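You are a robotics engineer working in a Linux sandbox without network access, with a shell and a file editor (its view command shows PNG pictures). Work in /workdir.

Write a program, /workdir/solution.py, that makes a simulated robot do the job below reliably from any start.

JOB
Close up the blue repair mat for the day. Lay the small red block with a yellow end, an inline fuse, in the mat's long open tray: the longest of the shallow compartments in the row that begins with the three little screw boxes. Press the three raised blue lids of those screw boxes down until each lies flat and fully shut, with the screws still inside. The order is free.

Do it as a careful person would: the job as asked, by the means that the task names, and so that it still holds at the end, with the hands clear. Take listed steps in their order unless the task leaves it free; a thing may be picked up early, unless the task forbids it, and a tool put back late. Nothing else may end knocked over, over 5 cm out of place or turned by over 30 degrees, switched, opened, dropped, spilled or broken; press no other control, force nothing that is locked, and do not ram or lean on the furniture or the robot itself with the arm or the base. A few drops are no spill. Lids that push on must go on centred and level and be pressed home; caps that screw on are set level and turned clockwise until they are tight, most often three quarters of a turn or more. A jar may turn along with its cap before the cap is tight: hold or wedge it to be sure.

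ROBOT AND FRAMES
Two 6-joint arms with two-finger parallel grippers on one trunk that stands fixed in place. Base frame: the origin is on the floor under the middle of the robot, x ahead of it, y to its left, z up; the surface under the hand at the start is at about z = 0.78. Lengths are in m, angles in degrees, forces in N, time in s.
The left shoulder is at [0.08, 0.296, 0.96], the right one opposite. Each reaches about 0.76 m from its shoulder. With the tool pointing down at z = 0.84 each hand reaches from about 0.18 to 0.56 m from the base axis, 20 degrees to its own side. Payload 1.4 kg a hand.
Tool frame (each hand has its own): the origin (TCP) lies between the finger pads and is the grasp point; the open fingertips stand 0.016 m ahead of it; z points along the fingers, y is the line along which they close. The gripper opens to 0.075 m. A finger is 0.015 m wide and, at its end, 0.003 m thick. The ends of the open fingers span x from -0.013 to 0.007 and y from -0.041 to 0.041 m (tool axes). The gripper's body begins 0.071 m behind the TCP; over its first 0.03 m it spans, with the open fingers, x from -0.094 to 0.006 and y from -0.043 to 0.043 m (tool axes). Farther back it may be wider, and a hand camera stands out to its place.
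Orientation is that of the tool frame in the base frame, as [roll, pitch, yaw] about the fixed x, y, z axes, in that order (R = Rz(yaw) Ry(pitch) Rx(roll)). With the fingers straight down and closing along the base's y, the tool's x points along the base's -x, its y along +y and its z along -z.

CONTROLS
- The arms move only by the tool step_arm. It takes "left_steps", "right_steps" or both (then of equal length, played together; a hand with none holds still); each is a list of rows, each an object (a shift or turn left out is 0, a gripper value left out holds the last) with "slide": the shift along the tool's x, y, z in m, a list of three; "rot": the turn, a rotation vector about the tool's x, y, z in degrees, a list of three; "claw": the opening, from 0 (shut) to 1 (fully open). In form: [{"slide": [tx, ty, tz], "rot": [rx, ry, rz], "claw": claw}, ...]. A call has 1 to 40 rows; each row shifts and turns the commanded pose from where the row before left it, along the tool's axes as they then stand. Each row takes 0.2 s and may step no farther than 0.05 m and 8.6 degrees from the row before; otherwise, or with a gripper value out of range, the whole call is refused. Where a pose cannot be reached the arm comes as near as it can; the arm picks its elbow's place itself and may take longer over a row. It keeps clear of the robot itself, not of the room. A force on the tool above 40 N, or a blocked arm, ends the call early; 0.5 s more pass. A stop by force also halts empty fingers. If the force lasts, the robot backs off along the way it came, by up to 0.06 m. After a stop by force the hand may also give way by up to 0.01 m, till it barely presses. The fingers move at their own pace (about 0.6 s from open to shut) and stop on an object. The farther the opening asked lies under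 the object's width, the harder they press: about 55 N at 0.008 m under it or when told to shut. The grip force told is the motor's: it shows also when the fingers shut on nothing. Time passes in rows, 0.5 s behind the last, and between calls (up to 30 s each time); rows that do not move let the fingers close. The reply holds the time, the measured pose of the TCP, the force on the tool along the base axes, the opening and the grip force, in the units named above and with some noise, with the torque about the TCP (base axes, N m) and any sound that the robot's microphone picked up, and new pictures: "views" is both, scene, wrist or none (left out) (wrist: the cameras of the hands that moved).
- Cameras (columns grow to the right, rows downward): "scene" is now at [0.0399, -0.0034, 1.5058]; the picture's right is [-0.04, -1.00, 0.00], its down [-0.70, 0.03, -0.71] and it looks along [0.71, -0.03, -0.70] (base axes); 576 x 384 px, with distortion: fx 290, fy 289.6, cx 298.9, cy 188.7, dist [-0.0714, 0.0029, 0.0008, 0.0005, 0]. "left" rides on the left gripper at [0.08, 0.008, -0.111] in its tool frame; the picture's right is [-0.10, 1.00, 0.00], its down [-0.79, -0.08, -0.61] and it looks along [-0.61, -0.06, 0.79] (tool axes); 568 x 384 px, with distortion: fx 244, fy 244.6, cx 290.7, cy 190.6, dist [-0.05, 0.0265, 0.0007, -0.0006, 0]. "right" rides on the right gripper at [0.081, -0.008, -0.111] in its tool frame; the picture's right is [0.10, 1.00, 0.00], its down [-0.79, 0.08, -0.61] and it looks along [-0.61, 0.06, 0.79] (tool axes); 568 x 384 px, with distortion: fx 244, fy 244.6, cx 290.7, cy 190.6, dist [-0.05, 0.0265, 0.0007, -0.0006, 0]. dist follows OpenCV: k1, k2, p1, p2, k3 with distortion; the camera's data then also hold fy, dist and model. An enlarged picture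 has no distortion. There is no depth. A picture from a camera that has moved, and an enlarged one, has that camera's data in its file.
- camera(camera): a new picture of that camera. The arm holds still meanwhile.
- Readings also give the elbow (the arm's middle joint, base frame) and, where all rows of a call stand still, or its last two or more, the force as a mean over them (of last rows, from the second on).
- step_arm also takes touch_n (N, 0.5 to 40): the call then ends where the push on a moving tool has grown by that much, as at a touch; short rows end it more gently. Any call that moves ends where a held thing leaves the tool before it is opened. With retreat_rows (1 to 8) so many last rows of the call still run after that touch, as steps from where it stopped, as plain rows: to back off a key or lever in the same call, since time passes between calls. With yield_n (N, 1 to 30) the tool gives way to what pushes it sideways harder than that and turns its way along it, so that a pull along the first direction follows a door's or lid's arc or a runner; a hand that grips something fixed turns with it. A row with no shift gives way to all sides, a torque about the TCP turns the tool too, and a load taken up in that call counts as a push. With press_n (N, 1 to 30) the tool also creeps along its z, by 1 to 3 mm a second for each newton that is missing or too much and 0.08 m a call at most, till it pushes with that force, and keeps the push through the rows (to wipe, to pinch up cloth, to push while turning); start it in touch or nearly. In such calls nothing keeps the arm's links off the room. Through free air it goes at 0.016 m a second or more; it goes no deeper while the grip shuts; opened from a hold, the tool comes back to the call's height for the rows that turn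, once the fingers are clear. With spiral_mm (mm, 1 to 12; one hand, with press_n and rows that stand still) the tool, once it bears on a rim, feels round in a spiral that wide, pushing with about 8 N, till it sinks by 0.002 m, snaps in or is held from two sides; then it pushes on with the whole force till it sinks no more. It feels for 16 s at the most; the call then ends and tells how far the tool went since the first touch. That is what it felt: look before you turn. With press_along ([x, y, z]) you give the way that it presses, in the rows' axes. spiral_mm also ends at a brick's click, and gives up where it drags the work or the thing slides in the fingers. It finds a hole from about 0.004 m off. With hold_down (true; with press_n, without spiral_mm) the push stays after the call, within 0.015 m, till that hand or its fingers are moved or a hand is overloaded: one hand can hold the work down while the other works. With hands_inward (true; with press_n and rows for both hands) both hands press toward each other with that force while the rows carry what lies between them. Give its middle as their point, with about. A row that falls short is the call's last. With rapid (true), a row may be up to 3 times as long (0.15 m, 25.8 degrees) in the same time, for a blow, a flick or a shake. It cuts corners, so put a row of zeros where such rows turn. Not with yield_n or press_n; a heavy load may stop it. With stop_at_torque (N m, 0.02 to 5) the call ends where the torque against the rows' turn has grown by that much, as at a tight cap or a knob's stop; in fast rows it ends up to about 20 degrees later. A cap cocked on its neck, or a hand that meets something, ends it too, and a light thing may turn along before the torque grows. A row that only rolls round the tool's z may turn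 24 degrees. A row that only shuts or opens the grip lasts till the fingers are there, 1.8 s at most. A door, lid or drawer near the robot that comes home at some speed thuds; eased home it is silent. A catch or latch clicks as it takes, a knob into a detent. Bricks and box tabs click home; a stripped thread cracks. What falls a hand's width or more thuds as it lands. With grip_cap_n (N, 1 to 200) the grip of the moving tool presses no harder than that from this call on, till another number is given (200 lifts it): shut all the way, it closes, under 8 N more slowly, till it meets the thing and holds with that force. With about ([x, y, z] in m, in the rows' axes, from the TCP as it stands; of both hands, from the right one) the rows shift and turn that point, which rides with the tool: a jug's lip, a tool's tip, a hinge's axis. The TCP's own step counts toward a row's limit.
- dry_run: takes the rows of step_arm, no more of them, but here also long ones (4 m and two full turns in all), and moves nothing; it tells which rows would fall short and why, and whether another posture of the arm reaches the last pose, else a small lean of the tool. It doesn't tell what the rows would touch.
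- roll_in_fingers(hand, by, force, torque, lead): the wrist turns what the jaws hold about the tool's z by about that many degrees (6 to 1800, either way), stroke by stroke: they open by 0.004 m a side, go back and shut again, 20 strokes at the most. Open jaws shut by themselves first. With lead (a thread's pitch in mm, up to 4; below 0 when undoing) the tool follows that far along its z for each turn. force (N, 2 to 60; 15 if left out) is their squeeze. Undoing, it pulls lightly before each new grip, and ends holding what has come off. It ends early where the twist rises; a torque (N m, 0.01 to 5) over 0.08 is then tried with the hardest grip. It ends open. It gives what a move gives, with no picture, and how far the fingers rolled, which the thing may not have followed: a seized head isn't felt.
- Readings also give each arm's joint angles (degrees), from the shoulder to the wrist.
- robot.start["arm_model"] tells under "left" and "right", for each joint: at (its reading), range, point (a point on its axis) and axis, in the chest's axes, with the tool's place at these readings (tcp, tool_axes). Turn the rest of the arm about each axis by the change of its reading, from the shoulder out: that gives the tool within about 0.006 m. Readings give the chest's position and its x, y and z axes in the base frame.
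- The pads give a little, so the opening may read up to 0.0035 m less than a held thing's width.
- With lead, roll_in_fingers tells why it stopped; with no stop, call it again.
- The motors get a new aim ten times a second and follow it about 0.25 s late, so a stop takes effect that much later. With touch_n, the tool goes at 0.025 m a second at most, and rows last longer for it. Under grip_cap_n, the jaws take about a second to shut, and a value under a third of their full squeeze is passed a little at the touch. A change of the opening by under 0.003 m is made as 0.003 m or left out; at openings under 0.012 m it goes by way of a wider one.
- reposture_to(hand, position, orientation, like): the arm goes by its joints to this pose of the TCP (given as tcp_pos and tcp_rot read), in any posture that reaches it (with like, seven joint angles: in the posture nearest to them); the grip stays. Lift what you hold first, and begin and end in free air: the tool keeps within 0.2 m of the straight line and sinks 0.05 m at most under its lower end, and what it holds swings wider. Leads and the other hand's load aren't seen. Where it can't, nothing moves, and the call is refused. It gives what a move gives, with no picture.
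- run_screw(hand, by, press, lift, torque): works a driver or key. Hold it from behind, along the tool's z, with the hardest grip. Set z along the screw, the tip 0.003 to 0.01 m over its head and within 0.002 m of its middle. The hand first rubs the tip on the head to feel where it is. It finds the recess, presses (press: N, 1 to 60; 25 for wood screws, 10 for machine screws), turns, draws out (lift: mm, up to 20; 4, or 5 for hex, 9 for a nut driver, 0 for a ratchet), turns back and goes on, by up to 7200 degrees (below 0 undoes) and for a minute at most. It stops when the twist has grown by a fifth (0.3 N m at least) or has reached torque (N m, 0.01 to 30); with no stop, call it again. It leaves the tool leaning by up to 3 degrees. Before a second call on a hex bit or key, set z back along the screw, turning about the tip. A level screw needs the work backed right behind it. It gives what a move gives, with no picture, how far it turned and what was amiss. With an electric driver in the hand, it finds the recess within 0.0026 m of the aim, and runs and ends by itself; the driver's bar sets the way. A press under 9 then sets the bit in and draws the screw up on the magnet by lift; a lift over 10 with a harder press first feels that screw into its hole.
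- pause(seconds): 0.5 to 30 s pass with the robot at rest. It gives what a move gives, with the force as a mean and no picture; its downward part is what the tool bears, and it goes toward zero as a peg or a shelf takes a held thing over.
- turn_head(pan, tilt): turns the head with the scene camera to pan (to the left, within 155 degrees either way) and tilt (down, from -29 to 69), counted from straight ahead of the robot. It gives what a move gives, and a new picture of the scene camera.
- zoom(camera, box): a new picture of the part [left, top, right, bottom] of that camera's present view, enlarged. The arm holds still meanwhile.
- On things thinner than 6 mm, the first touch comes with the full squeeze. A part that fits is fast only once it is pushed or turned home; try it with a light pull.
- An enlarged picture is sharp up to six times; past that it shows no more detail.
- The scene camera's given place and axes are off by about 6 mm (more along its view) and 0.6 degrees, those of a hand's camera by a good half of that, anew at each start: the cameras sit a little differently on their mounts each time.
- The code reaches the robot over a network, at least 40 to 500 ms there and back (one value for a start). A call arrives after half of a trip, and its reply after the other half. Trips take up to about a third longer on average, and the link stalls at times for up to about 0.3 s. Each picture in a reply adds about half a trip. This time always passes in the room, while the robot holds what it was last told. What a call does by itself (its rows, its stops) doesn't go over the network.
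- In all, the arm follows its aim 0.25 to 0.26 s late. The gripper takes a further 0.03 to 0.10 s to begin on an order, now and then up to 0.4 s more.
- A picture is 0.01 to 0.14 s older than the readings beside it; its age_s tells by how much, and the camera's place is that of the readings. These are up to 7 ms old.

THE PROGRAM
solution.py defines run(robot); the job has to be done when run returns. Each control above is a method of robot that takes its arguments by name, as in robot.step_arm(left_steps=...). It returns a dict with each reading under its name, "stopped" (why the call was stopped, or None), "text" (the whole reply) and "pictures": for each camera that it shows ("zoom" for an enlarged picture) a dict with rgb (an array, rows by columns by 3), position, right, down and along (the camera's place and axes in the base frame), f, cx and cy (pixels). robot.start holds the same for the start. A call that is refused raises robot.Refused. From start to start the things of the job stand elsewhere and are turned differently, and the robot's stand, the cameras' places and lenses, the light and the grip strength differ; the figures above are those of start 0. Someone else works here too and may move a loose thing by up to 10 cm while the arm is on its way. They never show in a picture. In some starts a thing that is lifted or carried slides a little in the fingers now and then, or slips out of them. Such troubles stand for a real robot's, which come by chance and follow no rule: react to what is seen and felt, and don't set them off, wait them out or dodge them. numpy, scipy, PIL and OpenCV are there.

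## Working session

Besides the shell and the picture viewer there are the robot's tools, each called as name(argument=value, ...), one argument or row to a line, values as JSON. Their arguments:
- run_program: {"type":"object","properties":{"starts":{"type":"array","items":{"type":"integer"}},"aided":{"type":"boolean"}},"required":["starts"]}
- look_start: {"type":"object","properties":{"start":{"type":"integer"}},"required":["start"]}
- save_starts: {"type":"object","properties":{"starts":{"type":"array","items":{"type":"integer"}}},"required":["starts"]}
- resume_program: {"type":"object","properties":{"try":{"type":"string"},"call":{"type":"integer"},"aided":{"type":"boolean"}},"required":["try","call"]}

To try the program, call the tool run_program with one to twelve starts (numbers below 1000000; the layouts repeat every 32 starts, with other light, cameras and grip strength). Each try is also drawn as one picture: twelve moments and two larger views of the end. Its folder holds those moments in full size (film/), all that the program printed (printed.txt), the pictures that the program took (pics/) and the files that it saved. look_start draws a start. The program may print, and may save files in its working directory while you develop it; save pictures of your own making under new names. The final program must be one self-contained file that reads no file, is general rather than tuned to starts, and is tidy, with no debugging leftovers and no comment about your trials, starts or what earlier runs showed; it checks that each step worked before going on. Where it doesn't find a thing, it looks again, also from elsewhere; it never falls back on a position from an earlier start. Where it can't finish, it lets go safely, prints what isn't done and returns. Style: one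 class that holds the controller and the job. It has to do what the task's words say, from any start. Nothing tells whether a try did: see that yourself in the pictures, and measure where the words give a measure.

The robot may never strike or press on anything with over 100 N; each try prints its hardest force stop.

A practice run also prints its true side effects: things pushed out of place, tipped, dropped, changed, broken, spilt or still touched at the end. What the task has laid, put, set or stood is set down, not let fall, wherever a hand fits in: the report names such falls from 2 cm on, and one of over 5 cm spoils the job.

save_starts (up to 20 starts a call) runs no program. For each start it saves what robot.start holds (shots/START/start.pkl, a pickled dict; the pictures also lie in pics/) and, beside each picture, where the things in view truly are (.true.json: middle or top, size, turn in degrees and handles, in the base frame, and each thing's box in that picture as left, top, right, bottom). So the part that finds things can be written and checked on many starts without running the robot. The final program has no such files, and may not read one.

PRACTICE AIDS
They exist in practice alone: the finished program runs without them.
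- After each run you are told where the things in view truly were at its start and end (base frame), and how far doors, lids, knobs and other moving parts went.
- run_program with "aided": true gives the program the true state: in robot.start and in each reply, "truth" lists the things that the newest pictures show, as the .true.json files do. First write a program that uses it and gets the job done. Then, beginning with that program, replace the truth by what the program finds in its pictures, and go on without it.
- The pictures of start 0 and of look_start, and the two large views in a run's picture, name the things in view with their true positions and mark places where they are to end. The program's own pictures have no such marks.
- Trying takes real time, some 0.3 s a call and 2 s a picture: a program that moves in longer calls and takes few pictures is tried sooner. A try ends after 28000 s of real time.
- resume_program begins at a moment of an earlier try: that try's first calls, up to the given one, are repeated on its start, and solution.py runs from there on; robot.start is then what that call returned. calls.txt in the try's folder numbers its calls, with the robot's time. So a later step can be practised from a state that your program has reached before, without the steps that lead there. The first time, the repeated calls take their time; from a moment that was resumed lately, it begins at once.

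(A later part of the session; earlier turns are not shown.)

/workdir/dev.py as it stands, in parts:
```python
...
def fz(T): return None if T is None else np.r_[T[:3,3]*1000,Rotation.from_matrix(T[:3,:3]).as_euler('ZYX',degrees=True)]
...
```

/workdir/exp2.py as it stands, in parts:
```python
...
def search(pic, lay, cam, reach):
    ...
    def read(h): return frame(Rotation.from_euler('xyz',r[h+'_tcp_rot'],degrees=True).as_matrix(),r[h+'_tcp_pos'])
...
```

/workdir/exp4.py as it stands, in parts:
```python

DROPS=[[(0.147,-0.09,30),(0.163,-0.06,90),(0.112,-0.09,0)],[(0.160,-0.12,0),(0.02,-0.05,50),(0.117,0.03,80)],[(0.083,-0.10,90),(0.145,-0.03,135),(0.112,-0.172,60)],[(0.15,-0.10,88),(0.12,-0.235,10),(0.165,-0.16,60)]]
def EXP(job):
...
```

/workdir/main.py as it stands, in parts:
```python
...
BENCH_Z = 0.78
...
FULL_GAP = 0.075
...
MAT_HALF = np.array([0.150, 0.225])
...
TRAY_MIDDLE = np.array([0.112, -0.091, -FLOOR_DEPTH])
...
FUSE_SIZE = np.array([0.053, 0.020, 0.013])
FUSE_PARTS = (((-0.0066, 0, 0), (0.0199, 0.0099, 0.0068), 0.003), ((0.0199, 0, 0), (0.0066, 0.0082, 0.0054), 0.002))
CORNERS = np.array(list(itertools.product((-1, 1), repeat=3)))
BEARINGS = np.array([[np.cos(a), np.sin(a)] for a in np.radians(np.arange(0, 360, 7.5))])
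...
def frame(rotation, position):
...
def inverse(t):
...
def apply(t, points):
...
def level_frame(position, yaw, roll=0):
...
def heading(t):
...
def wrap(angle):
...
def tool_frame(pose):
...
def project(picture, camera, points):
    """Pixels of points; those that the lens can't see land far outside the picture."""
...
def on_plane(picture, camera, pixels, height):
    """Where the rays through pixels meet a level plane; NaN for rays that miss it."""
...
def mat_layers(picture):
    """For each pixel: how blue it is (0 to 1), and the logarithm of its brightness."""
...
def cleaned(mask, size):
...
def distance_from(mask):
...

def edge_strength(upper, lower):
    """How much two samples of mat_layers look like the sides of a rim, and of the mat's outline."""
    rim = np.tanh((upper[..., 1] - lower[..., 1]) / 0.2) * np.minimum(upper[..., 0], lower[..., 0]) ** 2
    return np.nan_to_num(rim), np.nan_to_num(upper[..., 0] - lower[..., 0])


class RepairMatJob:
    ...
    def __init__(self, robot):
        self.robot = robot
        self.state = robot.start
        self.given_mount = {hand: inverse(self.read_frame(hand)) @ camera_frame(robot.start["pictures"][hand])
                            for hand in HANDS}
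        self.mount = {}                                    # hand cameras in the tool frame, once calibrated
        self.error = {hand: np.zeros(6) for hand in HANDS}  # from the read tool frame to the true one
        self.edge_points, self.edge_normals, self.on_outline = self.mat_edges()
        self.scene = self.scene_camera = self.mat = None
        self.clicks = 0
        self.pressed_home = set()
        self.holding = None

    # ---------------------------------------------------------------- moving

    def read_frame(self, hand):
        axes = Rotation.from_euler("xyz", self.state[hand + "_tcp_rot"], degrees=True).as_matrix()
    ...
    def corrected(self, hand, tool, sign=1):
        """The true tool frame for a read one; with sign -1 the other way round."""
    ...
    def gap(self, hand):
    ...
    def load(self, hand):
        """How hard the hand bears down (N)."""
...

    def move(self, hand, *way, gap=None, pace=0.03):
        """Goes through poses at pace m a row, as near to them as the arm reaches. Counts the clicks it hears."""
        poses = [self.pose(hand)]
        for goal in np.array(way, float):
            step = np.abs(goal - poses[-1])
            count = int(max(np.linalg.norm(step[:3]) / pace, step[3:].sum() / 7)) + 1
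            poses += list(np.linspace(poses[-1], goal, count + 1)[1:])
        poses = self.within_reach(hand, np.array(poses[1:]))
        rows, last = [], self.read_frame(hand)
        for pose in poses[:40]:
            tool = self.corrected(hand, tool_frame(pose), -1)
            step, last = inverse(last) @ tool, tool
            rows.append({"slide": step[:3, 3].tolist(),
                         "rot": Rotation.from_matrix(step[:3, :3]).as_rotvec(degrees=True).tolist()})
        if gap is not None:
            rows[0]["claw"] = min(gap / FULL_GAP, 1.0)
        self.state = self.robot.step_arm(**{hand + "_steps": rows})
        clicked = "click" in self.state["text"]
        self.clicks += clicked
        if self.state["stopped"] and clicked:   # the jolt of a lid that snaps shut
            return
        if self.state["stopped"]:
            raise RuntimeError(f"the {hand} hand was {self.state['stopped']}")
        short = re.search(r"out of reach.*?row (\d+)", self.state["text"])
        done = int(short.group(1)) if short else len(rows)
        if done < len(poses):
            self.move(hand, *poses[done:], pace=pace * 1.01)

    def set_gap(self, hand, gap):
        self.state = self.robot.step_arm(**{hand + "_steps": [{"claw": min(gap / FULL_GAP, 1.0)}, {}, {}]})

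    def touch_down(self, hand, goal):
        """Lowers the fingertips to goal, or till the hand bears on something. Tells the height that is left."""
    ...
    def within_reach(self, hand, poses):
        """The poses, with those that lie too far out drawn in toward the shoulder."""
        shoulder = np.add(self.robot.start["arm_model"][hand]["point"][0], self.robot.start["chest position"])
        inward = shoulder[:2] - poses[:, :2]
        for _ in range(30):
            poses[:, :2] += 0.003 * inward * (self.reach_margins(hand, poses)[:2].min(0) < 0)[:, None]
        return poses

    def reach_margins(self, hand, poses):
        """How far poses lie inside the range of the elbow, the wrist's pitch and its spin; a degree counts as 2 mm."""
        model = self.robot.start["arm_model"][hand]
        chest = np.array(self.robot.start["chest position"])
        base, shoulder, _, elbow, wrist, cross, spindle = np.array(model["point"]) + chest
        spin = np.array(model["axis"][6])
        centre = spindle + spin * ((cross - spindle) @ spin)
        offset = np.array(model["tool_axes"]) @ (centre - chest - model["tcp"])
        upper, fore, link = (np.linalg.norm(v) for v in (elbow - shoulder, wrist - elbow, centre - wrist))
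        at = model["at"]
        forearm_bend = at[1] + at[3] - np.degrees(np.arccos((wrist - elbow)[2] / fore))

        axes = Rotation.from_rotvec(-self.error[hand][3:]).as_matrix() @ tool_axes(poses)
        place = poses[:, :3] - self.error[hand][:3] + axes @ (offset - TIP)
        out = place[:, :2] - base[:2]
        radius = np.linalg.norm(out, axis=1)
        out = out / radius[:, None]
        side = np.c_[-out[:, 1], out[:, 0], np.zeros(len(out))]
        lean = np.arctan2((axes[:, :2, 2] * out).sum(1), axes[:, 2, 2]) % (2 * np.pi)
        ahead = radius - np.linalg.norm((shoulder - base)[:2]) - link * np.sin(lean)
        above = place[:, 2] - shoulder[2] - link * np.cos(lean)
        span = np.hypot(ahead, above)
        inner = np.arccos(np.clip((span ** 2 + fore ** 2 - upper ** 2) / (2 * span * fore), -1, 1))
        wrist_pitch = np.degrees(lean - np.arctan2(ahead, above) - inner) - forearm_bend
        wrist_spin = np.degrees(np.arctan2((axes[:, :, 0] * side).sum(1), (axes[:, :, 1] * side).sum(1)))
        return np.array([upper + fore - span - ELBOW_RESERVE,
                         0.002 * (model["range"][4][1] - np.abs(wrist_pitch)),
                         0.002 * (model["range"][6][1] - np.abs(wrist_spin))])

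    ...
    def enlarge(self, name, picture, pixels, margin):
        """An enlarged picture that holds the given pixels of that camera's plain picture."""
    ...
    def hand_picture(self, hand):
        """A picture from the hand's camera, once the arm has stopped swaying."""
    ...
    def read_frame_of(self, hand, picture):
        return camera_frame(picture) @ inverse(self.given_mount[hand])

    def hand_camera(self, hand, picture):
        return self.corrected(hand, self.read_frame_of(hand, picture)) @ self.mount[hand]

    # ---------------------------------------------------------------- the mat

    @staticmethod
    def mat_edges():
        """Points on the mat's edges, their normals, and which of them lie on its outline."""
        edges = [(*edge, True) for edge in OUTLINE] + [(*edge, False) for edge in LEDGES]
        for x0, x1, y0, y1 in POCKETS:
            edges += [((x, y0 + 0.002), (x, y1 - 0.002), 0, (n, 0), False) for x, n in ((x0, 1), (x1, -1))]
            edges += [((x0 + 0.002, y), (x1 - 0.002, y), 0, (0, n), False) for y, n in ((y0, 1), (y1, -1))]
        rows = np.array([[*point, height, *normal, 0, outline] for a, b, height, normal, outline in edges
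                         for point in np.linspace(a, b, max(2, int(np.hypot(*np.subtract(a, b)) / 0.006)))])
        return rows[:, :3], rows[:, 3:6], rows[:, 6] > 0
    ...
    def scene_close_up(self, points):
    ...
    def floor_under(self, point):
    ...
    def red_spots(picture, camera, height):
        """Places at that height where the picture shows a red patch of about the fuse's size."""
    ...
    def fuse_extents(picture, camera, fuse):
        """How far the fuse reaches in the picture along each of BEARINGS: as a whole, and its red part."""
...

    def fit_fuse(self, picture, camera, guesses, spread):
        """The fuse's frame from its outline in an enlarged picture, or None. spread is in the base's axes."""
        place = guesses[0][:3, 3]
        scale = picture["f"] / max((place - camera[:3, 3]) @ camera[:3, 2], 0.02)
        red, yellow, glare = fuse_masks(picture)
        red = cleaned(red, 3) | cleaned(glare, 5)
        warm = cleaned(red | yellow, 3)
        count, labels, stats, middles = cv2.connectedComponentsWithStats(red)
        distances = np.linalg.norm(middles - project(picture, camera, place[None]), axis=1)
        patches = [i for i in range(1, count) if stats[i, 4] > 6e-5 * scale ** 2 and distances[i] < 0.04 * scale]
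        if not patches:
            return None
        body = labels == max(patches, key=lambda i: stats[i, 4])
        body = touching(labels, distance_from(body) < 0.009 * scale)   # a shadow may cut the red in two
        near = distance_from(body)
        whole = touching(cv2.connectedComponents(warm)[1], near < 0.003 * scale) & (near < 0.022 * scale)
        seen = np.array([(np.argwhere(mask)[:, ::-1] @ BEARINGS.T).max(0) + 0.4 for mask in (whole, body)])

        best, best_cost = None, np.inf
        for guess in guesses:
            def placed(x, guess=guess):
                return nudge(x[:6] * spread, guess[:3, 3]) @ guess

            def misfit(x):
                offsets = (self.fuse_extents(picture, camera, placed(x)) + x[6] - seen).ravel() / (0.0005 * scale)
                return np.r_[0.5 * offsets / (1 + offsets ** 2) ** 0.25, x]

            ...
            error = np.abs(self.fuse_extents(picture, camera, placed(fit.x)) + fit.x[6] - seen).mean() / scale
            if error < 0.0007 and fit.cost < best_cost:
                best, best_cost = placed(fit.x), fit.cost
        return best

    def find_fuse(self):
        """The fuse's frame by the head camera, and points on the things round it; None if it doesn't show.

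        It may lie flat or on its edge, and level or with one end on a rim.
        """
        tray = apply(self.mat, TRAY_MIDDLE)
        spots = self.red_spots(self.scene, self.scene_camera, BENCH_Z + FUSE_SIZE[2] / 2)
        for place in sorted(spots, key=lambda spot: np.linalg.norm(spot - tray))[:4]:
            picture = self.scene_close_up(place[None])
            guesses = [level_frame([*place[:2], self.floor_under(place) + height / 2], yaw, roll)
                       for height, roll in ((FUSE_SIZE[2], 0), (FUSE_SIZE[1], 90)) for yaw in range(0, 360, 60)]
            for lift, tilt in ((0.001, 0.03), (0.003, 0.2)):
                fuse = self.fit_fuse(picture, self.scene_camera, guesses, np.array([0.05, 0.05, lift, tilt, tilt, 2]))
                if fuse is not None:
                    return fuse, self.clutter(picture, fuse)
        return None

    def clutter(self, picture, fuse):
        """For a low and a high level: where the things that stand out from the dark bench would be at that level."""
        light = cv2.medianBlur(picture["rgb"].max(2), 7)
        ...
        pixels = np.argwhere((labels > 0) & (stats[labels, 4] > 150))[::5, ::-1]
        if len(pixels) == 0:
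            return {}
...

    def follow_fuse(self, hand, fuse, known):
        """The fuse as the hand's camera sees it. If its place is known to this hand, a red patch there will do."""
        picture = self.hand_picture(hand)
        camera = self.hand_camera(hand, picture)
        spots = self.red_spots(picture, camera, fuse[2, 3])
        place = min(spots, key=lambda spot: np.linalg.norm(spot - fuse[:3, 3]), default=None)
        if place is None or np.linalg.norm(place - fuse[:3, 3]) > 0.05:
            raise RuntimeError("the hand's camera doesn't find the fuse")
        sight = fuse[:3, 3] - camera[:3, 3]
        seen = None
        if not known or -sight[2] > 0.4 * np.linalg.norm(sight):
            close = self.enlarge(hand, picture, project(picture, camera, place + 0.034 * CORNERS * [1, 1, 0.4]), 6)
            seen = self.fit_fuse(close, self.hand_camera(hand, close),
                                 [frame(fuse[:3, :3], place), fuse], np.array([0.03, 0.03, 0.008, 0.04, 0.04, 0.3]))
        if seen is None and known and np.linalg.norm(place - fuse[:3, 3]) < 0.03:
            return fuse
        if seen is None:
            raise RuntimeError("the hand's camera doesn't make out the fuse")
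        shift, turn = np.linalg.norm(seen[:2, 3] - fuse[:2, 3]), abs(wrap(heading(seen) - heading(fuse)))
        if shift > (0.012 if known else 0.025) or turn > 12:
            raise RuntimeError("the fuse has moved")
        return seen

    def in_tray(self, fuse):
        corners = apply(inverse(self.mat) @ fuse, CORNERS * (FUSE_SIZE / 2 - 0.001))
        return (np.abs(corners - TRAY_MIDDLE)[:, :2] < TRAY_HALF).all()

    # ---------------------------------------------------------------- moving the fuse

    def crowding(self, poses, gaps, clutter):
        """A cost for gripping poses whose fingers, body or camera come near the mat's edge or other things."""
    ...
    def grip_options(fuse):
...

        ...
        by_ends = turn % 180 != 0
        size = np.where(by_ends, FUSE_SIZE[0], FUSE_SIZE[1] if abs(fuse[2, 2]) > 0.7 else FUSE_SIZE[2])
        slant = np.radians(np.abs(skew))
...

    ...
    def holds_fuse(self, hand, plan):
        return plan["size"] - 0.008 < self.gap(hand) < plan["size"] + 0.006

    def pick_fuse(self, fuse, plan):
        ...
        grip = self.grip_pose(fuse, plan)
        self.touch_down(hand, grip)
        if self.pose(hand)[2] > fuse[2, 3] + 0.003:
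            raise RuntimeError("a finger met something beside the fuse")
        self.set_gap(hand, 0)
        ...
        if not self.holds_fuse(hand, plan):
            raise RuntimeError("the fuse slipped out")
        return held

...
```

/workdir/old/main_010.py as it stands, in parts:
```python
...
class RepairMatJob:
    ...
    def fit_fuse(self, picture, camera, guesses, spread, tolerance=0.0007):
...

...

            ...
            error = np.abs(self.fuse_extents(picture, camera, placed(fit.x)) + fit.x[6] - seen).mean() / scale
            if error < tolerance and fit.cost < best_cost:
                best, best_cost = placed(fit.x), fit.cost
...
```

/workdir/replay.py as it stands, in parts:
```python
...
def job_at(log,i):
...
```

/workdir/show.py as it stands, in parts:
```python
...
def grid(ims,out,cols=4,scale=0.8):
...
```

View /workdir/v/a.png

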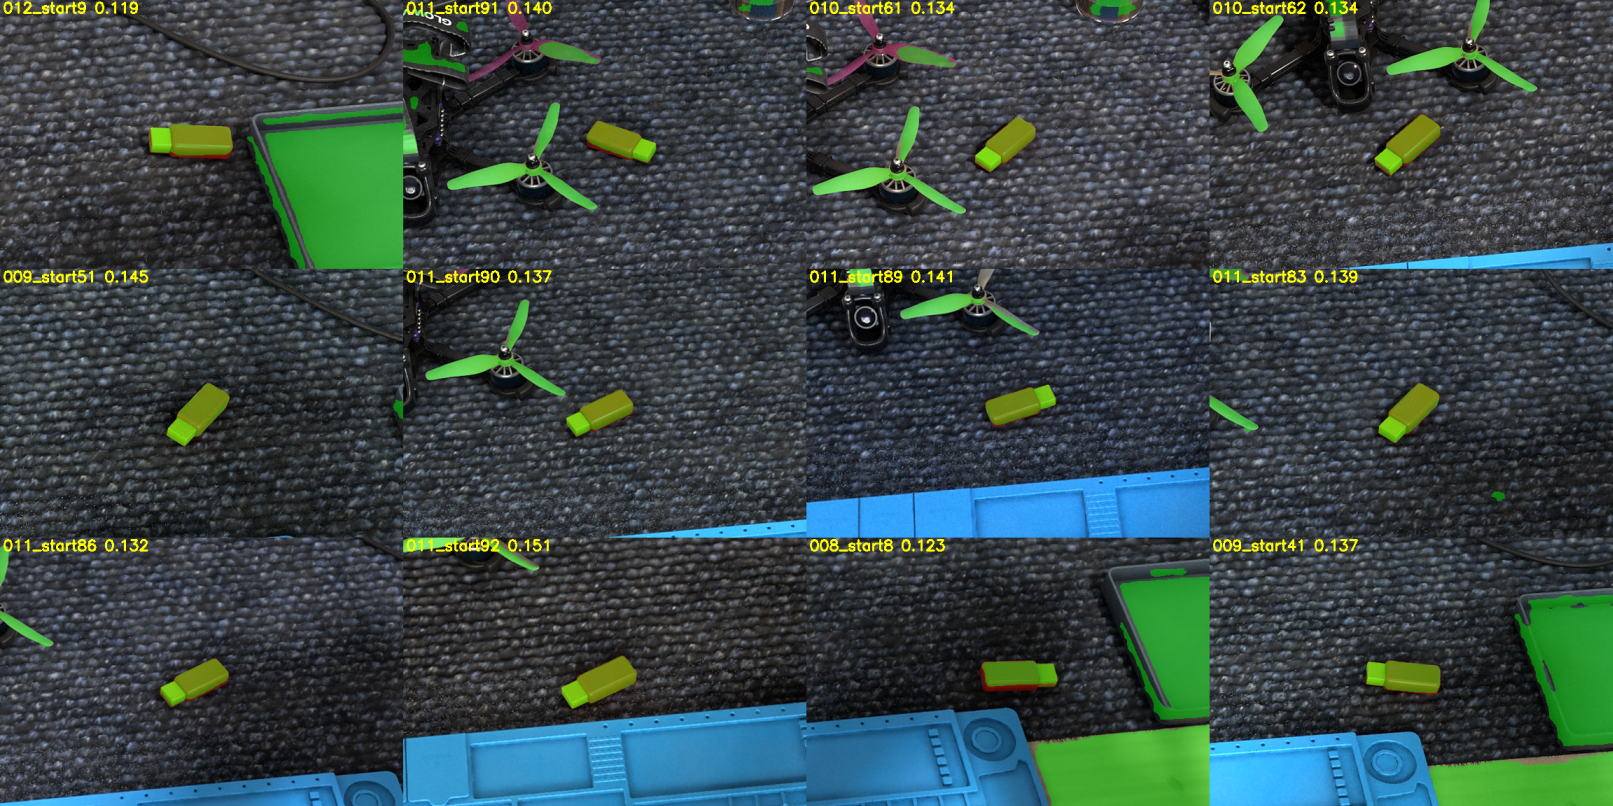

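```bash
cd /workdir && cp main.py old/main_012.py && python3 - <<'E'
s=open('main.py').read()
def rep(a,b):
    global s
    assert s.count(a)==1,(s.count(a),a)
    s=s.replace(a,b)
def span(a,b,new):
    global s
    i=s.index(a); j=s.index(b,i); s=s[:i]+new+s[j:]

# ---- clutter
rep('''def edge_strength(upper, lower):''','''def odd_pixels(picture):
    """The patches of an enlarged picture that are brighter, darker, redder or smoother than the bench's cloth."""
    bench = mat_layers(picture)[..., 0] < 0.3
    r, g, b = np.log(cv2.medianBlur(picture["rgb"], 11).transpose(2, 0, 1) + 10.0)
    tone = np.maximum(r, g)
    light = cv2.GaussianBlur(np.log(picture["rgb"].max(2) + 10.0), (0, 0), 1.5)
    grain = cv2.blur(np.abs(light - cv2.GaussianBlur(light, (0, 0), 4)), (15, 15))
    smooth = cleaned(bench & (grain < 0.4 * np.percentile(grain[bench], 70)), 9)
    odd = (np.abs(tone - np.median(tone[bench])) > 0.55) | (r - g > 0.3) | (distance_from(smooth > 0) < 10)
    _, labels, stats, _ = cv2.connectedComponentsWithStats(cleaned(odd & bench, 3))
    return np.argwhere((labels > 0) & (stats[labels, 4] > 200))[:, ::-1]


def edge_strength(upper, lower):''')
span('''        """For a low and a high level''','''        if len(pixels) == 0:''','''        """For a low and a high level: where the things behind the mat would be if they were at that level."""
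        pixels = odd_pixels(picture)[::7]
''')

# ---- moving
span('    def move(self','    def set_gap','''    def path(self, hand, way, pace):
        """Poses, one for each row, that lead through those of way, as near to them as the arm reaches."""
        poses = [self.pose(hand)]
        for goal in self.within_reach(hand, np.array(way, float)):
            step = np.abs(goal - poses[-1])
            count = int(max(np.linalg.norm(step[:3]) / pace, step[3:].sum() / 7)) + 1
            poses += list(np.linspace(poses[-1], goal, count + 1)[1:])
        return self.within_reach(hand, np.array(poses[1:]))

    def move(self, hand, *way, gap=None, pace=0.03):
        """Goes through poses at pace m a row, and on after a row that falls short. Counts the clicks it hears."""
        for _ in range(8):
            poses = self.path(hand, way, pace)
            rows, last = [], self.read_frame(hand)
            for pose in poses[:40]:
                tool = self.corrected(hand, tool_frame(pose), -1)
                step, last = inverse(last) @ tool, tool
                rows.append({"slide": step[:3, 3].tolist(),
                             "rot": Rotation.from_matrix(step[:3, :3]).as_rotvec(degrees=True).tolist()})
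            if gap is not None:
                rows[0]["claw"] = min(gap / FULL_GAP, 1.0)
            self.state = self.robot.step_arm(**{hand + "_steps": rows})
            clicked = "click" in self.state["text"]
            self.clicks += clicked
            if self.state["stopped"] and not clicked:   # a lid that snaps shut may jolt the hand to a stop
                raise RuntimeError(f"the {hand} hand was {self.state['stopped']}")
            short = re.search(r"out of reach.*?row (\\d+)", self.state["text"])
            way = poses[int(short.group(1)) if short else len(rows):]
            if self.state["stopped"] or len(way) == 0:
                return
        raise RuntimeError(f"the {hand} hand can't get there")

''')
span('        """The poses, with those that lie too far out','    def reach_margins','''        """The poses, drawn in toward the shoulder and turned back where they lie beyond the arm's range."""
        shoulder = np.add(self.robot.start["arm_model"][hand]["point"][0], self.robot.start["chest position"])
        out = poses[:, :2] - shoulder[:2]
        spin = np.sign(poses[:, 3] - np.degrees(np.arctan2(out[:, 1], out[:, 0])))
        for _ in range(30):
            margins = self.reach_margins(hand, poses)
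            poses[:, :2] -= 0.003 * out * (margins[:2].min(0) < 0)[:, None]
            poses[:, 3] -= spin * (margins[2] < 0.005)
        return poses

''')

# ---- fuse fits
span('    def fit_fuse(self','        place = guesses[0]','''    def fit_fuse(self, picture, camera, guesses, spread, tolerance):
        """The fuse's frame from its outline in an enlarged picture, or None. spread is in the base's axes."""
''')
rep('error < 0.0007 and','error < tolerance and')
span('    def find_fuse(self','    def clutter(self','''    def find_fuse(self):
        """The fuse's frame by the head camera, and the things round it; None if it doesn't show."""
        tray = apply(self.mat, TRAY_MIDDLE)
        spots = self.red_spots(self.scene, self.scene_camera, BENCH_Z + FUSE_SIZE[2] / 2)
        for place in sorted(spots, key=lambda spot: np.linalg.norm(spot - tray))[:4]:
            picture = self.scene_close_up(place[None])
            place[2] = self.floor_under(place) + FUSE_SIZE[2] / 2
            for lift, tilt, rolls, tolerance in FUSE_FITS:
                guesses = [level_frame(place, yaw, roll) for roll in rolls for yaw in range(0, 360, 60)]
                fuse = self.fit_fuse(picture, self.scene_camera, guesses,
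                                     np.array([0.05, 0.05, lift, tilt, tilt, 2]), tolerance)
                if fuse is not None:
                    return fuse, self.clutter(picture, fuse)
        return None

''')
rep('''CORNERS = np''','''# Fits of the fuse, lying flat or else on a rim or its edge: leeway in height and tilt, rolls to try, tolerance.
FUSE_FITS = ((0.001, 0.03, (0,), 0.0007), (0.003, 0.25, (0, 90), 0.0010))
CORNERS = np''')
span('    def follow_fuse(self','    def in_tray','''    def follow_fuse(self, hand, fuse, known):
        """The fuse as the hand's camera sees it. If its place is known to this hand, a red patch there will do.

        Its apparent size tells how far the hand has sagged since it last saw the mat.
        """
        picture = self.hand_picture(hand)
        camera, expected = self.hand_camera(hand, picture), fuse[:3, 3]
        spots = self.red_spots(picture, camera, expected[2])
        place = min(spots, key=lambda spot: np.linalg.norm(spot - expected), default=None)
        if place is None or np.linalg.norm(place - expected) > 0.05:
            raise RuntimeError("the fuse isn't where it was")
        sight = expected - camera[:3, 3]
        if known and -sight[2] < 0.4 * np.linalg.norm(sight) and np.linalg.norm(place - expected) < 0.03:
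            return fuse
        close = self.enlarge(hand, picture, project(picture, camera, place + 0.034 * CORNERS * [1, 1, 0.4]), 6)
        sag = np.clip(0.06 * (apply(inverse(self.mat), expected)[0] - 0.13), 0.001, 0.008)
        for lift, tilt, rolls, tolerance in FUSE_FITS[:1 if known else None]:
            guesses = [frame(fuse[:3, :3], place), fuse] + [level_frame(place, heading(fuse), roll) for roll in rolls]
            seen = self.fit_fuse(close, self.hand_camera(hand, close), guesses[:2 if known else None],
                                 np.array([0.03, 0.03, max(lift, sag), tilt, tilt, 0.3]), tolerance)
            if seen is not None:
                shift, turn = np.linalg.norm(seen[:2, 3] - expected[:2]), abs(wrap(heading(seen) - heading(fuse)))
                if shift > (0.012 if known else 0.025) or turn > 12:
                    raise RuntimeError("the fuse isn't where it was")
                return seen
        if known and np.linalg.norm(place - expected) < 0.03:
            return fuse
        raise RuntimeError("the hand's camera doesn't make out the fuse")

''')

# ---- grips
rep('''    @staticmethod
    def grip_options(fuse):''','''    @staticmethod
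    def grip_options():''')
rep('''np.where(by_ends, FUSE_SIZE[0], FUSE_SIZE[1] if abs(fuse[2, 2]) > 0.7 else FUSE_SIZE[2])''','''np.where(by_ends, FUSE_SIZE[0], FUSE_SIZE[1])''')
span('''    @staticmethod
    def grip_pose''','        best, best_cost = None, np.inf\n        for hand, side','''    def grip_pose(self, fuse, grip):
        """The fingertips at the foot of the fuse, for one grip or for all options at once.

        Over the mat they stay above its rims, so as not to pinch one.
        """
        yaw = wrap(heading(fuse) + grip["turn"] + grip["skew"])
        lean, sin, cos = np.sin(np.radians(grip["pitch"])), np.sin(np.radians(yaw)), np.cos(np.radians(yaw))
        x = fuse[0, 3] + fuse[0, 0] * grip["along"] + 0.005 * lean * cos
        y = fuse[1, 3] + fuse[1, 0] * grip["along"] + 0.005 * lean * sin
        tips = np.array([np.stack([x - side * grip["gap"] * sin, y + side * grip["gap"] * cos, x], axis=-1)
                         for side in (-0.5, 0.5)])
        over_mat = (np.abs(apply(inverse(self.mat), tips)[..., :2]) < MAT_HALF + 0.004).all(-1).any(0)
        foot = np.where(over_mat, self.mat[2, 3], fuse[2, 3] - FUSE_SIZE[2] / 2)
        return np.stack([x, y, foot + 0.001 + 0.005 * np.abs(lean), yaw, grip["pitch"], grip["roll"]], axis=-1)

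    def plan_grip(self, fuse, clutter):
        """The best hand and grip to take the fuse and lay it down with the same lean, so that it stays level."""
        options = self.grip_options()
        grips = self.grip_pose(fuse, options)
        cost = options["cost"] + self.crowding(grips, options["gap"], clutter)
        cost += 2500 * np.maximum(grips[:, 2] - 0.005 * np.abs(np.sin(np.radians(grips[:, 4]))) - fuse[2, 3], 0)
        for yaw in self.failed_grips:
            cost += 6 * (np.abs(wrap(2 * (grips[:, 3] - yaw))) < 40)
''')
rep('''        return plan["size"] - 0.008 < self.gap(hand) < plan["size"] + 0.006''','''        """Whether the fingers hold the fuse, and nothing more."""
        return plan["size"] / 2 < self.gap(hand) < plan["size"] + 0.0015 and self.load(hand) > -7''')
rep('''        self.touch_down(hand, grip)
        if self.pose(hand)[2] > fuse[2, 3] + 0.003:
''','''        self.failed_grips.append(grip[3])
        if self.touch_down(hand, grip) > 0.009:
''')
rep('''            raise RuntimeError("the fuse slipped out")
        return held''','''            raise RuntimeError("the fuse didn't come up alone")
        self.failed_grips.clear()
        return held''')
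rep('''        self.holding = None

    # ---------------------------------------------------------------- moving
''','''        self.holding = None
        self.failed_grips = []                              # their yaws

    # ---------------------------------------------------------------- moving
''')
open('main.py','w').write(s)
E
cat > q3.py <<'E'
from replay import *
import glob
ims=[]
for run,n in (('012_start9',2),('011_start91',2),('010_start61',2),('010_start62',2),('009_start51',2),('011_start90',1),('011_start89',1),('011_start83',1),('011_start86',1),('012_start5',3),('008_start8',1),('009_start41',1)):
    log=load(run); k=[i for i,l in enumerate(log) if 'find_fuse' in l['tag']][n]
    p=log[k]['pictures']['zoom']
    im=p['rgb'][:,:,::-1].copy(); im=np.clip(im*1.5,0,255).astype(np.uint8)
    q=odd_pixels(p); m=np.zeros(im.shape[:2],bool); m[q[:,1],q[:,0]]=True
    im[m]=im[m]//2+np.array([0,110,0],np.uint8)
    cv2.putText(im,run,(4,18),0,0.7,(0,255,255),2); ims.append(im)
grid(ims,'v/a.png',4,0.7)
E
python3 q3.py
```

```text
(no output)
```

View /workdir/v/a.png

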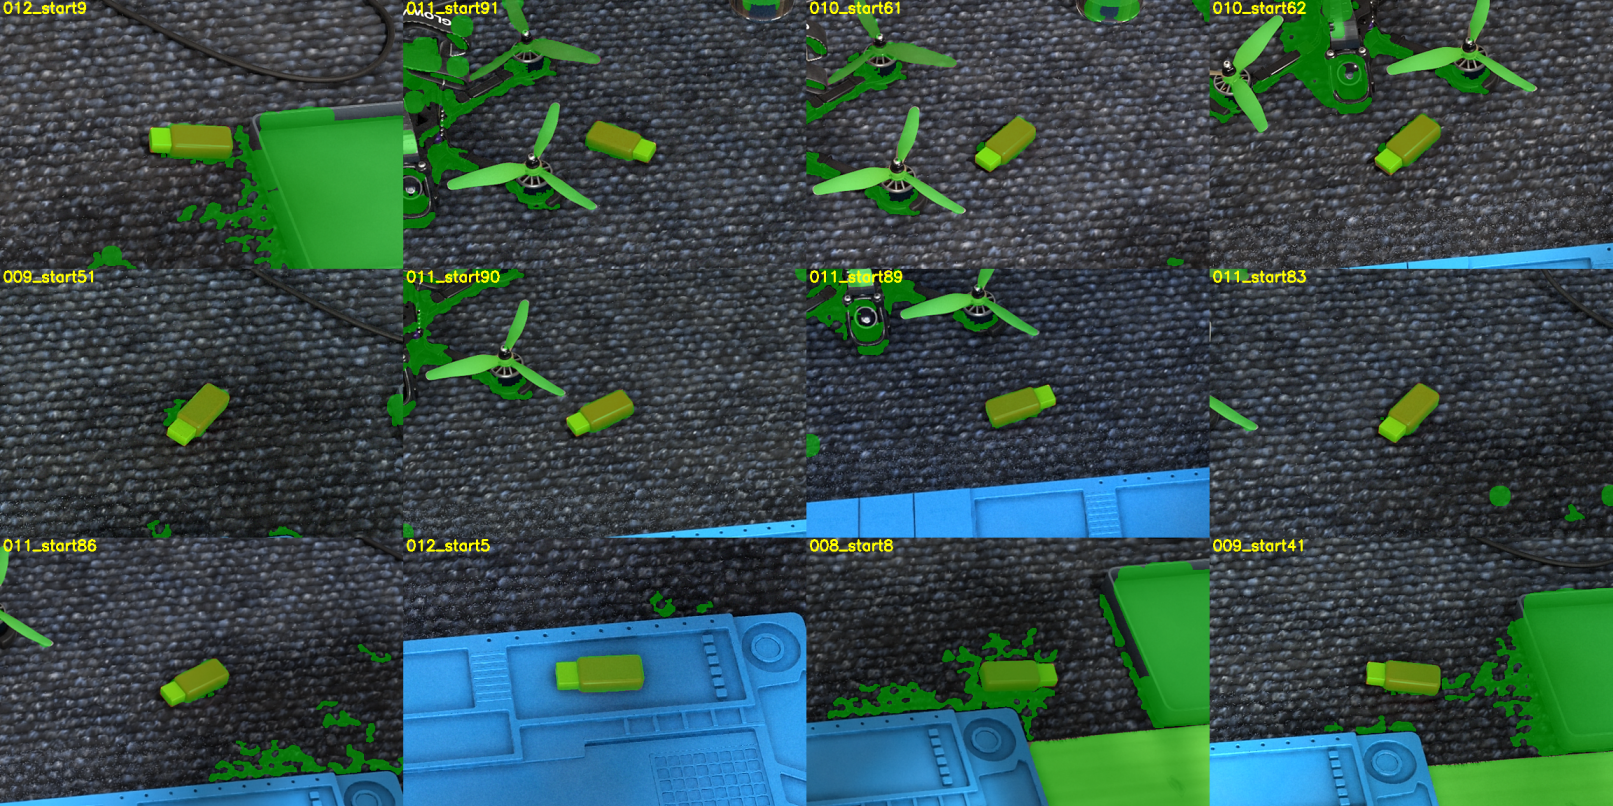

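```bash
cd /workdir && python3 - <<'E'
s=open('main.py').read()
a='''    tone = np.maximum(r, g)
'''
assert a in s
s=s.replace(a,'''    tone = np.maximum(r, g) - np.median(np.maximum(r, g)[bench])
''')
s=s.replace("(np.abs(tone - np.median(tone[bench])) > 0.55) |","(tone > 0.55) | (tone < -0.85) |")
s=s.replace("np.percentile(grain[bench], 70)), 9)","np.percentile(grain[bench], 70)), 17)")
s=s.replace("(distance_from(smooth > 0) < 10)","(distance_from(smooth > 0) < 16)")
open('main.py','w').write(s)
E
python3 q3.py
```

```text
(no output)
```

View /workdir/v/a.png

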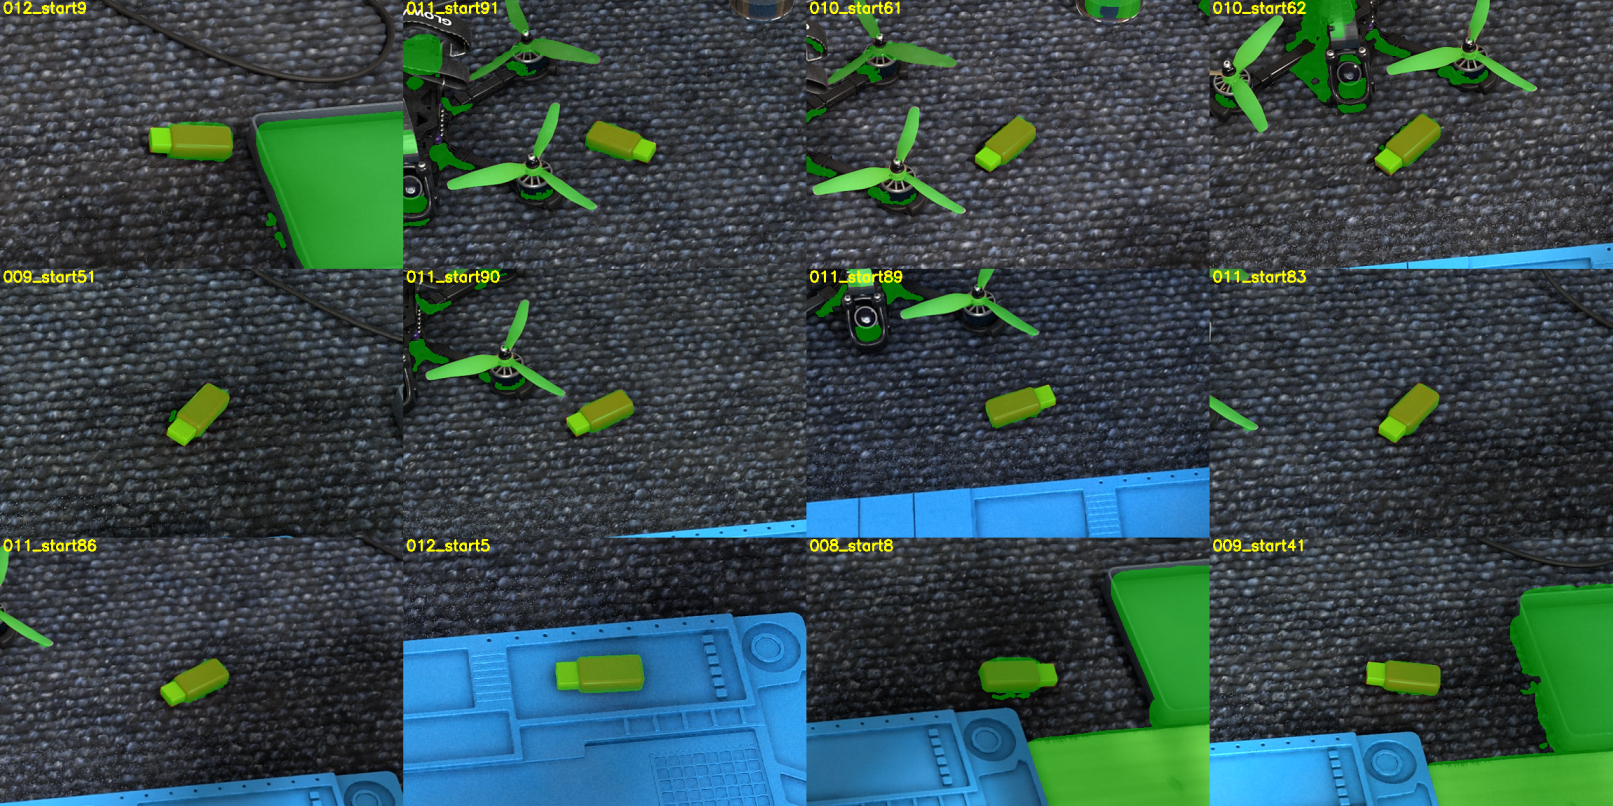

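```bash
cd /workdir && python3 - <<'E'
s=open('main.py').read()
i=s.index('        pixels = odd_pixels(picture)[::7]'); j=s.index('    def follow_fuse')
s=s[:i]+'''        pixels = odd_pixels(picture)[::7]
        pixels = pixels[(pixels @ BEARINGS.T > self.fuse_extents(picture, self.scene_camera, fuse)[0] + 20).any(1)]
        if len(pixels) == 0:
            return {}
        low, high = (on_plane(picture, self.scene_camera, pixels, BENCH_Z + height) for height in (0.01, 0.035))
        behind = apply(inverse(self.mat), high)[:, 0] > MAT_HALF[0]
        return {points[0, 2]: points[:, :2] for points in (low[behind], high[behind]) if len(points)}

'''+s[j:]
open('main.py','w').write(s)
E
cat > q4.py <<'E'
from replay import *
import glob
for d in sorted(glob.glob('runs/01[012]_*'))+sorted(glob.glob('runs/008_*')):
    log=pickle.load(open(d+'/log.pkl','rb'))
    if 'snap' not in log[5]: continue
    ks=[i for i,l in enumerate(log) if 'find_fuse' in l['tag']][1:]
    lastc=None
    for k in ks:
        t=[t for t in log[k]['truth'] if t['name']=='inline fuse']
        if not t or t[0]['centre']==lastc: continue
        t=t[0]; lastc=t['centre']
        j=job_at(log,k-1); j.robot.i=k-1
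        j.scene=[l for l in log[:k] if l['call']=='turn_head'][-1]['pictures']['scene']
        r=j.find_fuse()
        if r is None: print(d,k,'NONE'); continue
        fuse,cl=r
        m=[t for t in log[0]['truth'] if 'silicone' in t['name']][0]['centre']
        e=apply(inverse(j.mat),fuse[:3,3])-(np.array(t['centre'])-[m[0],m[1],.789])
        if j.in_tray(fuse) and np.abs(e).max()<0.003: continue
        j.error['right'][:2]=j.mat[:2,3]-m[:2]
        p=j.plan_grip(fuse,cl); g=j.grip_pose(fuse,p)
        print(d[5:],k,'err',e*1000,fz(fuse)[3:],t['yaw'],t['tilt'],'|',p['hand'][0],g[3:],'ends'*int(p['by_ends']),'skew',p['skew'],'gap',round(p['gap']*1000),'z',round(g[2]*1000),'crowd %.1f'%j.crowding(g[None],np.array([p['gap']]),cl)[0])
E
python3 q4.py; cat main.py dev.py exp4.py > solution.py
```

```text
010_start34 65 err [ 0.  -0.7  0.5] [-39.6   0.6   0. ] -39.0 0 | r [-31.6  34.    8. ]  skew 8.0 gap 50 z 784 crowd 0.0
010_start37 65 err [ 0.1 -0.   0.5] [79.6  0.1 -0.1] 80.0 0 | r [71.6 32.  -8. ]  skew -8.0 gap 50 z 784 crowd 0.0
010_start58 68 err [ 0.7 -0.7  0.5] [116.   -0.3  -0. ] 116.0 0 | r [26. 46.  0.] ends skew 0.0 gap 75 z 785 crowd 5.5
010_start59 66 err [0.2 0.2 0.5] [-122.4    0.     0. ] -123.0 0 | r [49.6 44.  -4. ]  skew -8.0 gap 50 z 784 crowd 0.0
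010_start61 66 err [-0.5 -0.6  0.5] [139.4  -0.7  -0.3] 140.0 0 | r [-32.6  34.    8. ]  skew 8.0 gap 50 z 784 crowd 0.0
010_start61 82 err [-0.7 -0.2  0.5] [131.4  -0.9   0.2] 132.0 0 | r [41.4 46.   0. ] ends skew 0.0 gap 75 z 785 crowd 0.0
010_start62 65 err [ 0.  -0.6  0.4] [137.8  -1.    0.1] 138.0 0 | r [137.8 -10.   -8. ]  skew 0.0 gap 46 z 782 crowd 0.0
010_start62 85 err [-0.3 -1.2  0.5] [132.7  -0.8   0.1] 133.0 0 | r [148.7 -20.  -12. ]  skew 16.0 gap 43 z 783 crowd 5.3
011_start58 67 err [ 0.8 -0.8  0.5] [116.2  -0.2  -0.1] 116.0 0 | r [26.2 46.   0. ] ends skew 0.0 gap 75 z 785 crowd 5.3
011_start83 64 err [-0.  -1.   0.5] [133.4  -0.1   0.1] 134.0 0 | r [-38.6  32.    8. ]  skew 8.0 gap 50 z 784 crowd 0.0
011_start86 65 err [-0.2 -0.9  0.5] [114.3  -0.7   0.1] 114.0 0 | r [122.3  -6.   -4. ]  skew 8.0 gap 50 z 782 crowd 0.0
011_start89 65 err [-0.3 -1.   0.5] [-74.2   0.4   0.2] -74.0 0 | r [15.8 30.   0. ] ends skew 0.0 gap 75 z 783 crowd 0.0
011_start90 66 err [-0.5 -0.6  0.5] [116.7  -0.9   0.1] 116.0 0 | r [26.7 46.   0. ] ends skew 0.0 gap 75 z 785 crowd 4.9
011_start91 65 err [-1.   0.3  0.5] [-123.8   -0.4    0. ] -123.0 0 | r [48.2 42.  -4. ]  skew -8.0 gap 50 z 784 crowd 0.0
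011_start91 88 err [-1.4 -0.4  0.4] [-119.9   -0.3    0.1] -119.0 0 | r [ 52.1  46.  -12. ]  skew -8.0 gap 50 z 785 crowd 0.0
011_start92 66 err [ 1.1 -0.9  0.5] [113.3   0.6  -0.3] 113.0 0 | r [-66.7   0.    4. ]  skew 0.0 gap 46 z 781 crowd 0.1
011_start95 67 err [ 0.  -0.   0.5] [-121.    -0.5    0. ] -121.0 0 | r [59. 32. -4.]  skew 0.0 gap 46 z 784 crowd 0.0
012_start1 64 err [-0.5 -0.6  0.5] [100.9  -0.2  -0.1] 102.0 0 | r [100.9   0.    0. ]  skew 0.0 gap 46 z 781 crowd 0.0
012_start1 154 err [ 6.3 -1.7 -8.5] [30.9  0.  -0.3] 30.0 0 | r [30.9  4.   4. ]  skew 0.0 gap 46 z 790 crowd 1.0
012_start1 243 err [ 0.4 -0.8  0.5] [89.3 -0.3  0.1] 90.0 0 | r [-0.7  8.   0. ] ends skew 0.0 gap 75 z 782 crowd 0.0
012_start1 330 err [ 1.1 -1.6 -1.5] [-1.3 -0.1 -0.1] -1.0 3 | r [-1.3  0.   0. ]  skew 0.0 gap 46 z 790 crowd 2.3
012_start5 68 err [-0.  -0.1  0.5] [79.5  0.2 -0.1] 80.0 0 | r [71.5 32.  -8. ]  skew -8.0 gap 50 z 784 crowd 0.0
012_start5 160 err [ 2.1 -1.2 -4.6] [88.8 -1.3  0.3] 90.0 31 | r [88.8  0.   0. ]  skew 0.0 gap 46 z 790 crowd 2.3
012_start7 64 err [-0.3 -0.6  0.5] [-2.1  1.  -0.2] -2.0 0 | r [-2.1 18.   0. ]  skew 0.0 gap 46 z 783 crowd 0.0
012_start7 160 err [ 4.1 -2.2 -6.4] [ 4.7 22.2  0.8] 6.0 19 | r [-3.3 20.   0. ]  skew -8.0 gap 50 z 783 crowd 2.4
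012_start7 279 err [ 0.4 -0.6  0.4] [-101.    -0.1   -0.1] -100.0 0 | r [79.  8.  0.]  skew 0.0 gap 46 z 791 crowd 2.5
012_start9 66 err [-0.5  0.1  0.5] [77.2 -0.  -0. ] 76.0 0 | r [-102.8   -4.     4. ]  skew 0.0 gap 46 z 781 crowd 0.0
012_start9 89 err [-1.   0.3  0.4] [81.2 -0.4 -0.3] 80.0 0 | r [65.2 32.  -8. ]  skew -16.0 gap 55 z 784 crowd 0.0
012_start9 1211 err [ 7.3 -2.6 -8.5] [88.8 -0.6  0.3] 88.0 0 | r [-1.2 28.   0. ] ends skew 0.0 gap 75 z 783 crowd 3.2
012_start9 1302 err [ 3.  -3.  -4.5] [12.2  0.7  0.3] 11.0 0 | r [-77.8  12.    0. ] ends skew 0.0 gap 75 z 782 crowd 1.9
012_start9 1390 err [ 3.4 -1.4 -3.5] [84.6 -1.   0.8] 84.0 26 | r [-5.4  8.   0. ] ends skew 0.0 gap 75 z 782 crowd 1.1
008_start0 61 err [-0.4 -0.8  0.5] [143.6  -0.6  -0.4] 144.0 0 | l [-36.4  28.    0. ]  skew 0.0 gap 46 z 783 crowd 0.0
008_start2 32 err [ 1.  -0.7  0.5] [-39.1  -0.1   0.2] -39.0 0 | r [-31.1  34.    8. ]  skew 8.0 gap 50 z 784 crowd 0.0
008_start2 107 err [ 0.7 -0.8  0.5] [-41.1   0.4  -0. ] -42.0 0 | r [130.9  -4.   -4. ]  skew -8.0 gap 50 z 781 crowd 0.0
008_start26 32 err [-0.3 -0.7  0.5] [115.7  -0.8   0.2] 116.0 0 | r [25.7 46.   0. ] ends skew 0.0 gap 75 z 785 crowd 5.4
008_start8 61 err [-0.   0.3  0.5] [-94.    0.2   0.1] -95.0 0 | r [86.  8.  0.]  skew 0.0 gap 46 z 782 crowd 0.3
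```

```bash
cd /workdir && python3 - <<'E'
s=open('main.py').read()
def rep(a,b):
    global s
    assert s.count(a)==1,(s.count(a),a)
    s=s.replace(a,b)
rep('''        sag = np.clip(0.06 * (apply(inverse(self.mat), expected)[0] - 0.13), 0.001, 0.008)
''','')
rep('''        for lift, tilt, rolls, tolerance in FUSE_FITS[:1 if known else None]:
            guesses = [frame(fuse[:3, :3], place), fuse] + [level_frame(place, heading(fuse), roll) for roll in rolls]
            seen = self.fit_fuse(close, self.hand_camera(hand, close), guesses[:2 if known else None],
                                 np.array([0.03, 0.03, max(lift, sag), tilt, tilt, 0.3]), tolerance)
''','''        for _, tilt, rolls, tolerance in FUSE_FITS[:1] if known else FUSE_FITS:
            guesses = [frame(fuse[:3, :3], place) @ level_frame([0, 0, 0], 0, roll) for roll in rolls] + [fuse]
            seen = self.fit_fuse(close, self.hand_camera(hand, close), guesses,
                                 np.array([0.03, 0.03, 0.008, tilt, tilt, 0.3]), tolerance)
''')
rep('< MAT_HALF + 0.004).all(-1)','< MAT_HALF).all(-1)')
open('main.py','w').write(s)
e=open('exp4.py').read()
e=e.replace("[(0.147,-0.09,30),(0.163,-0.06,90),(0.112,-0.09,0)]","[(0.097,-0.09,90),(0.107,0.03,90),(0.165,-0.06,100),(0.07,-0.02,20)]")
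open('exp4.py','w').write(e)
E
cat main.py dev.py exp4.py > solution.py
```

```text
(no output)
```

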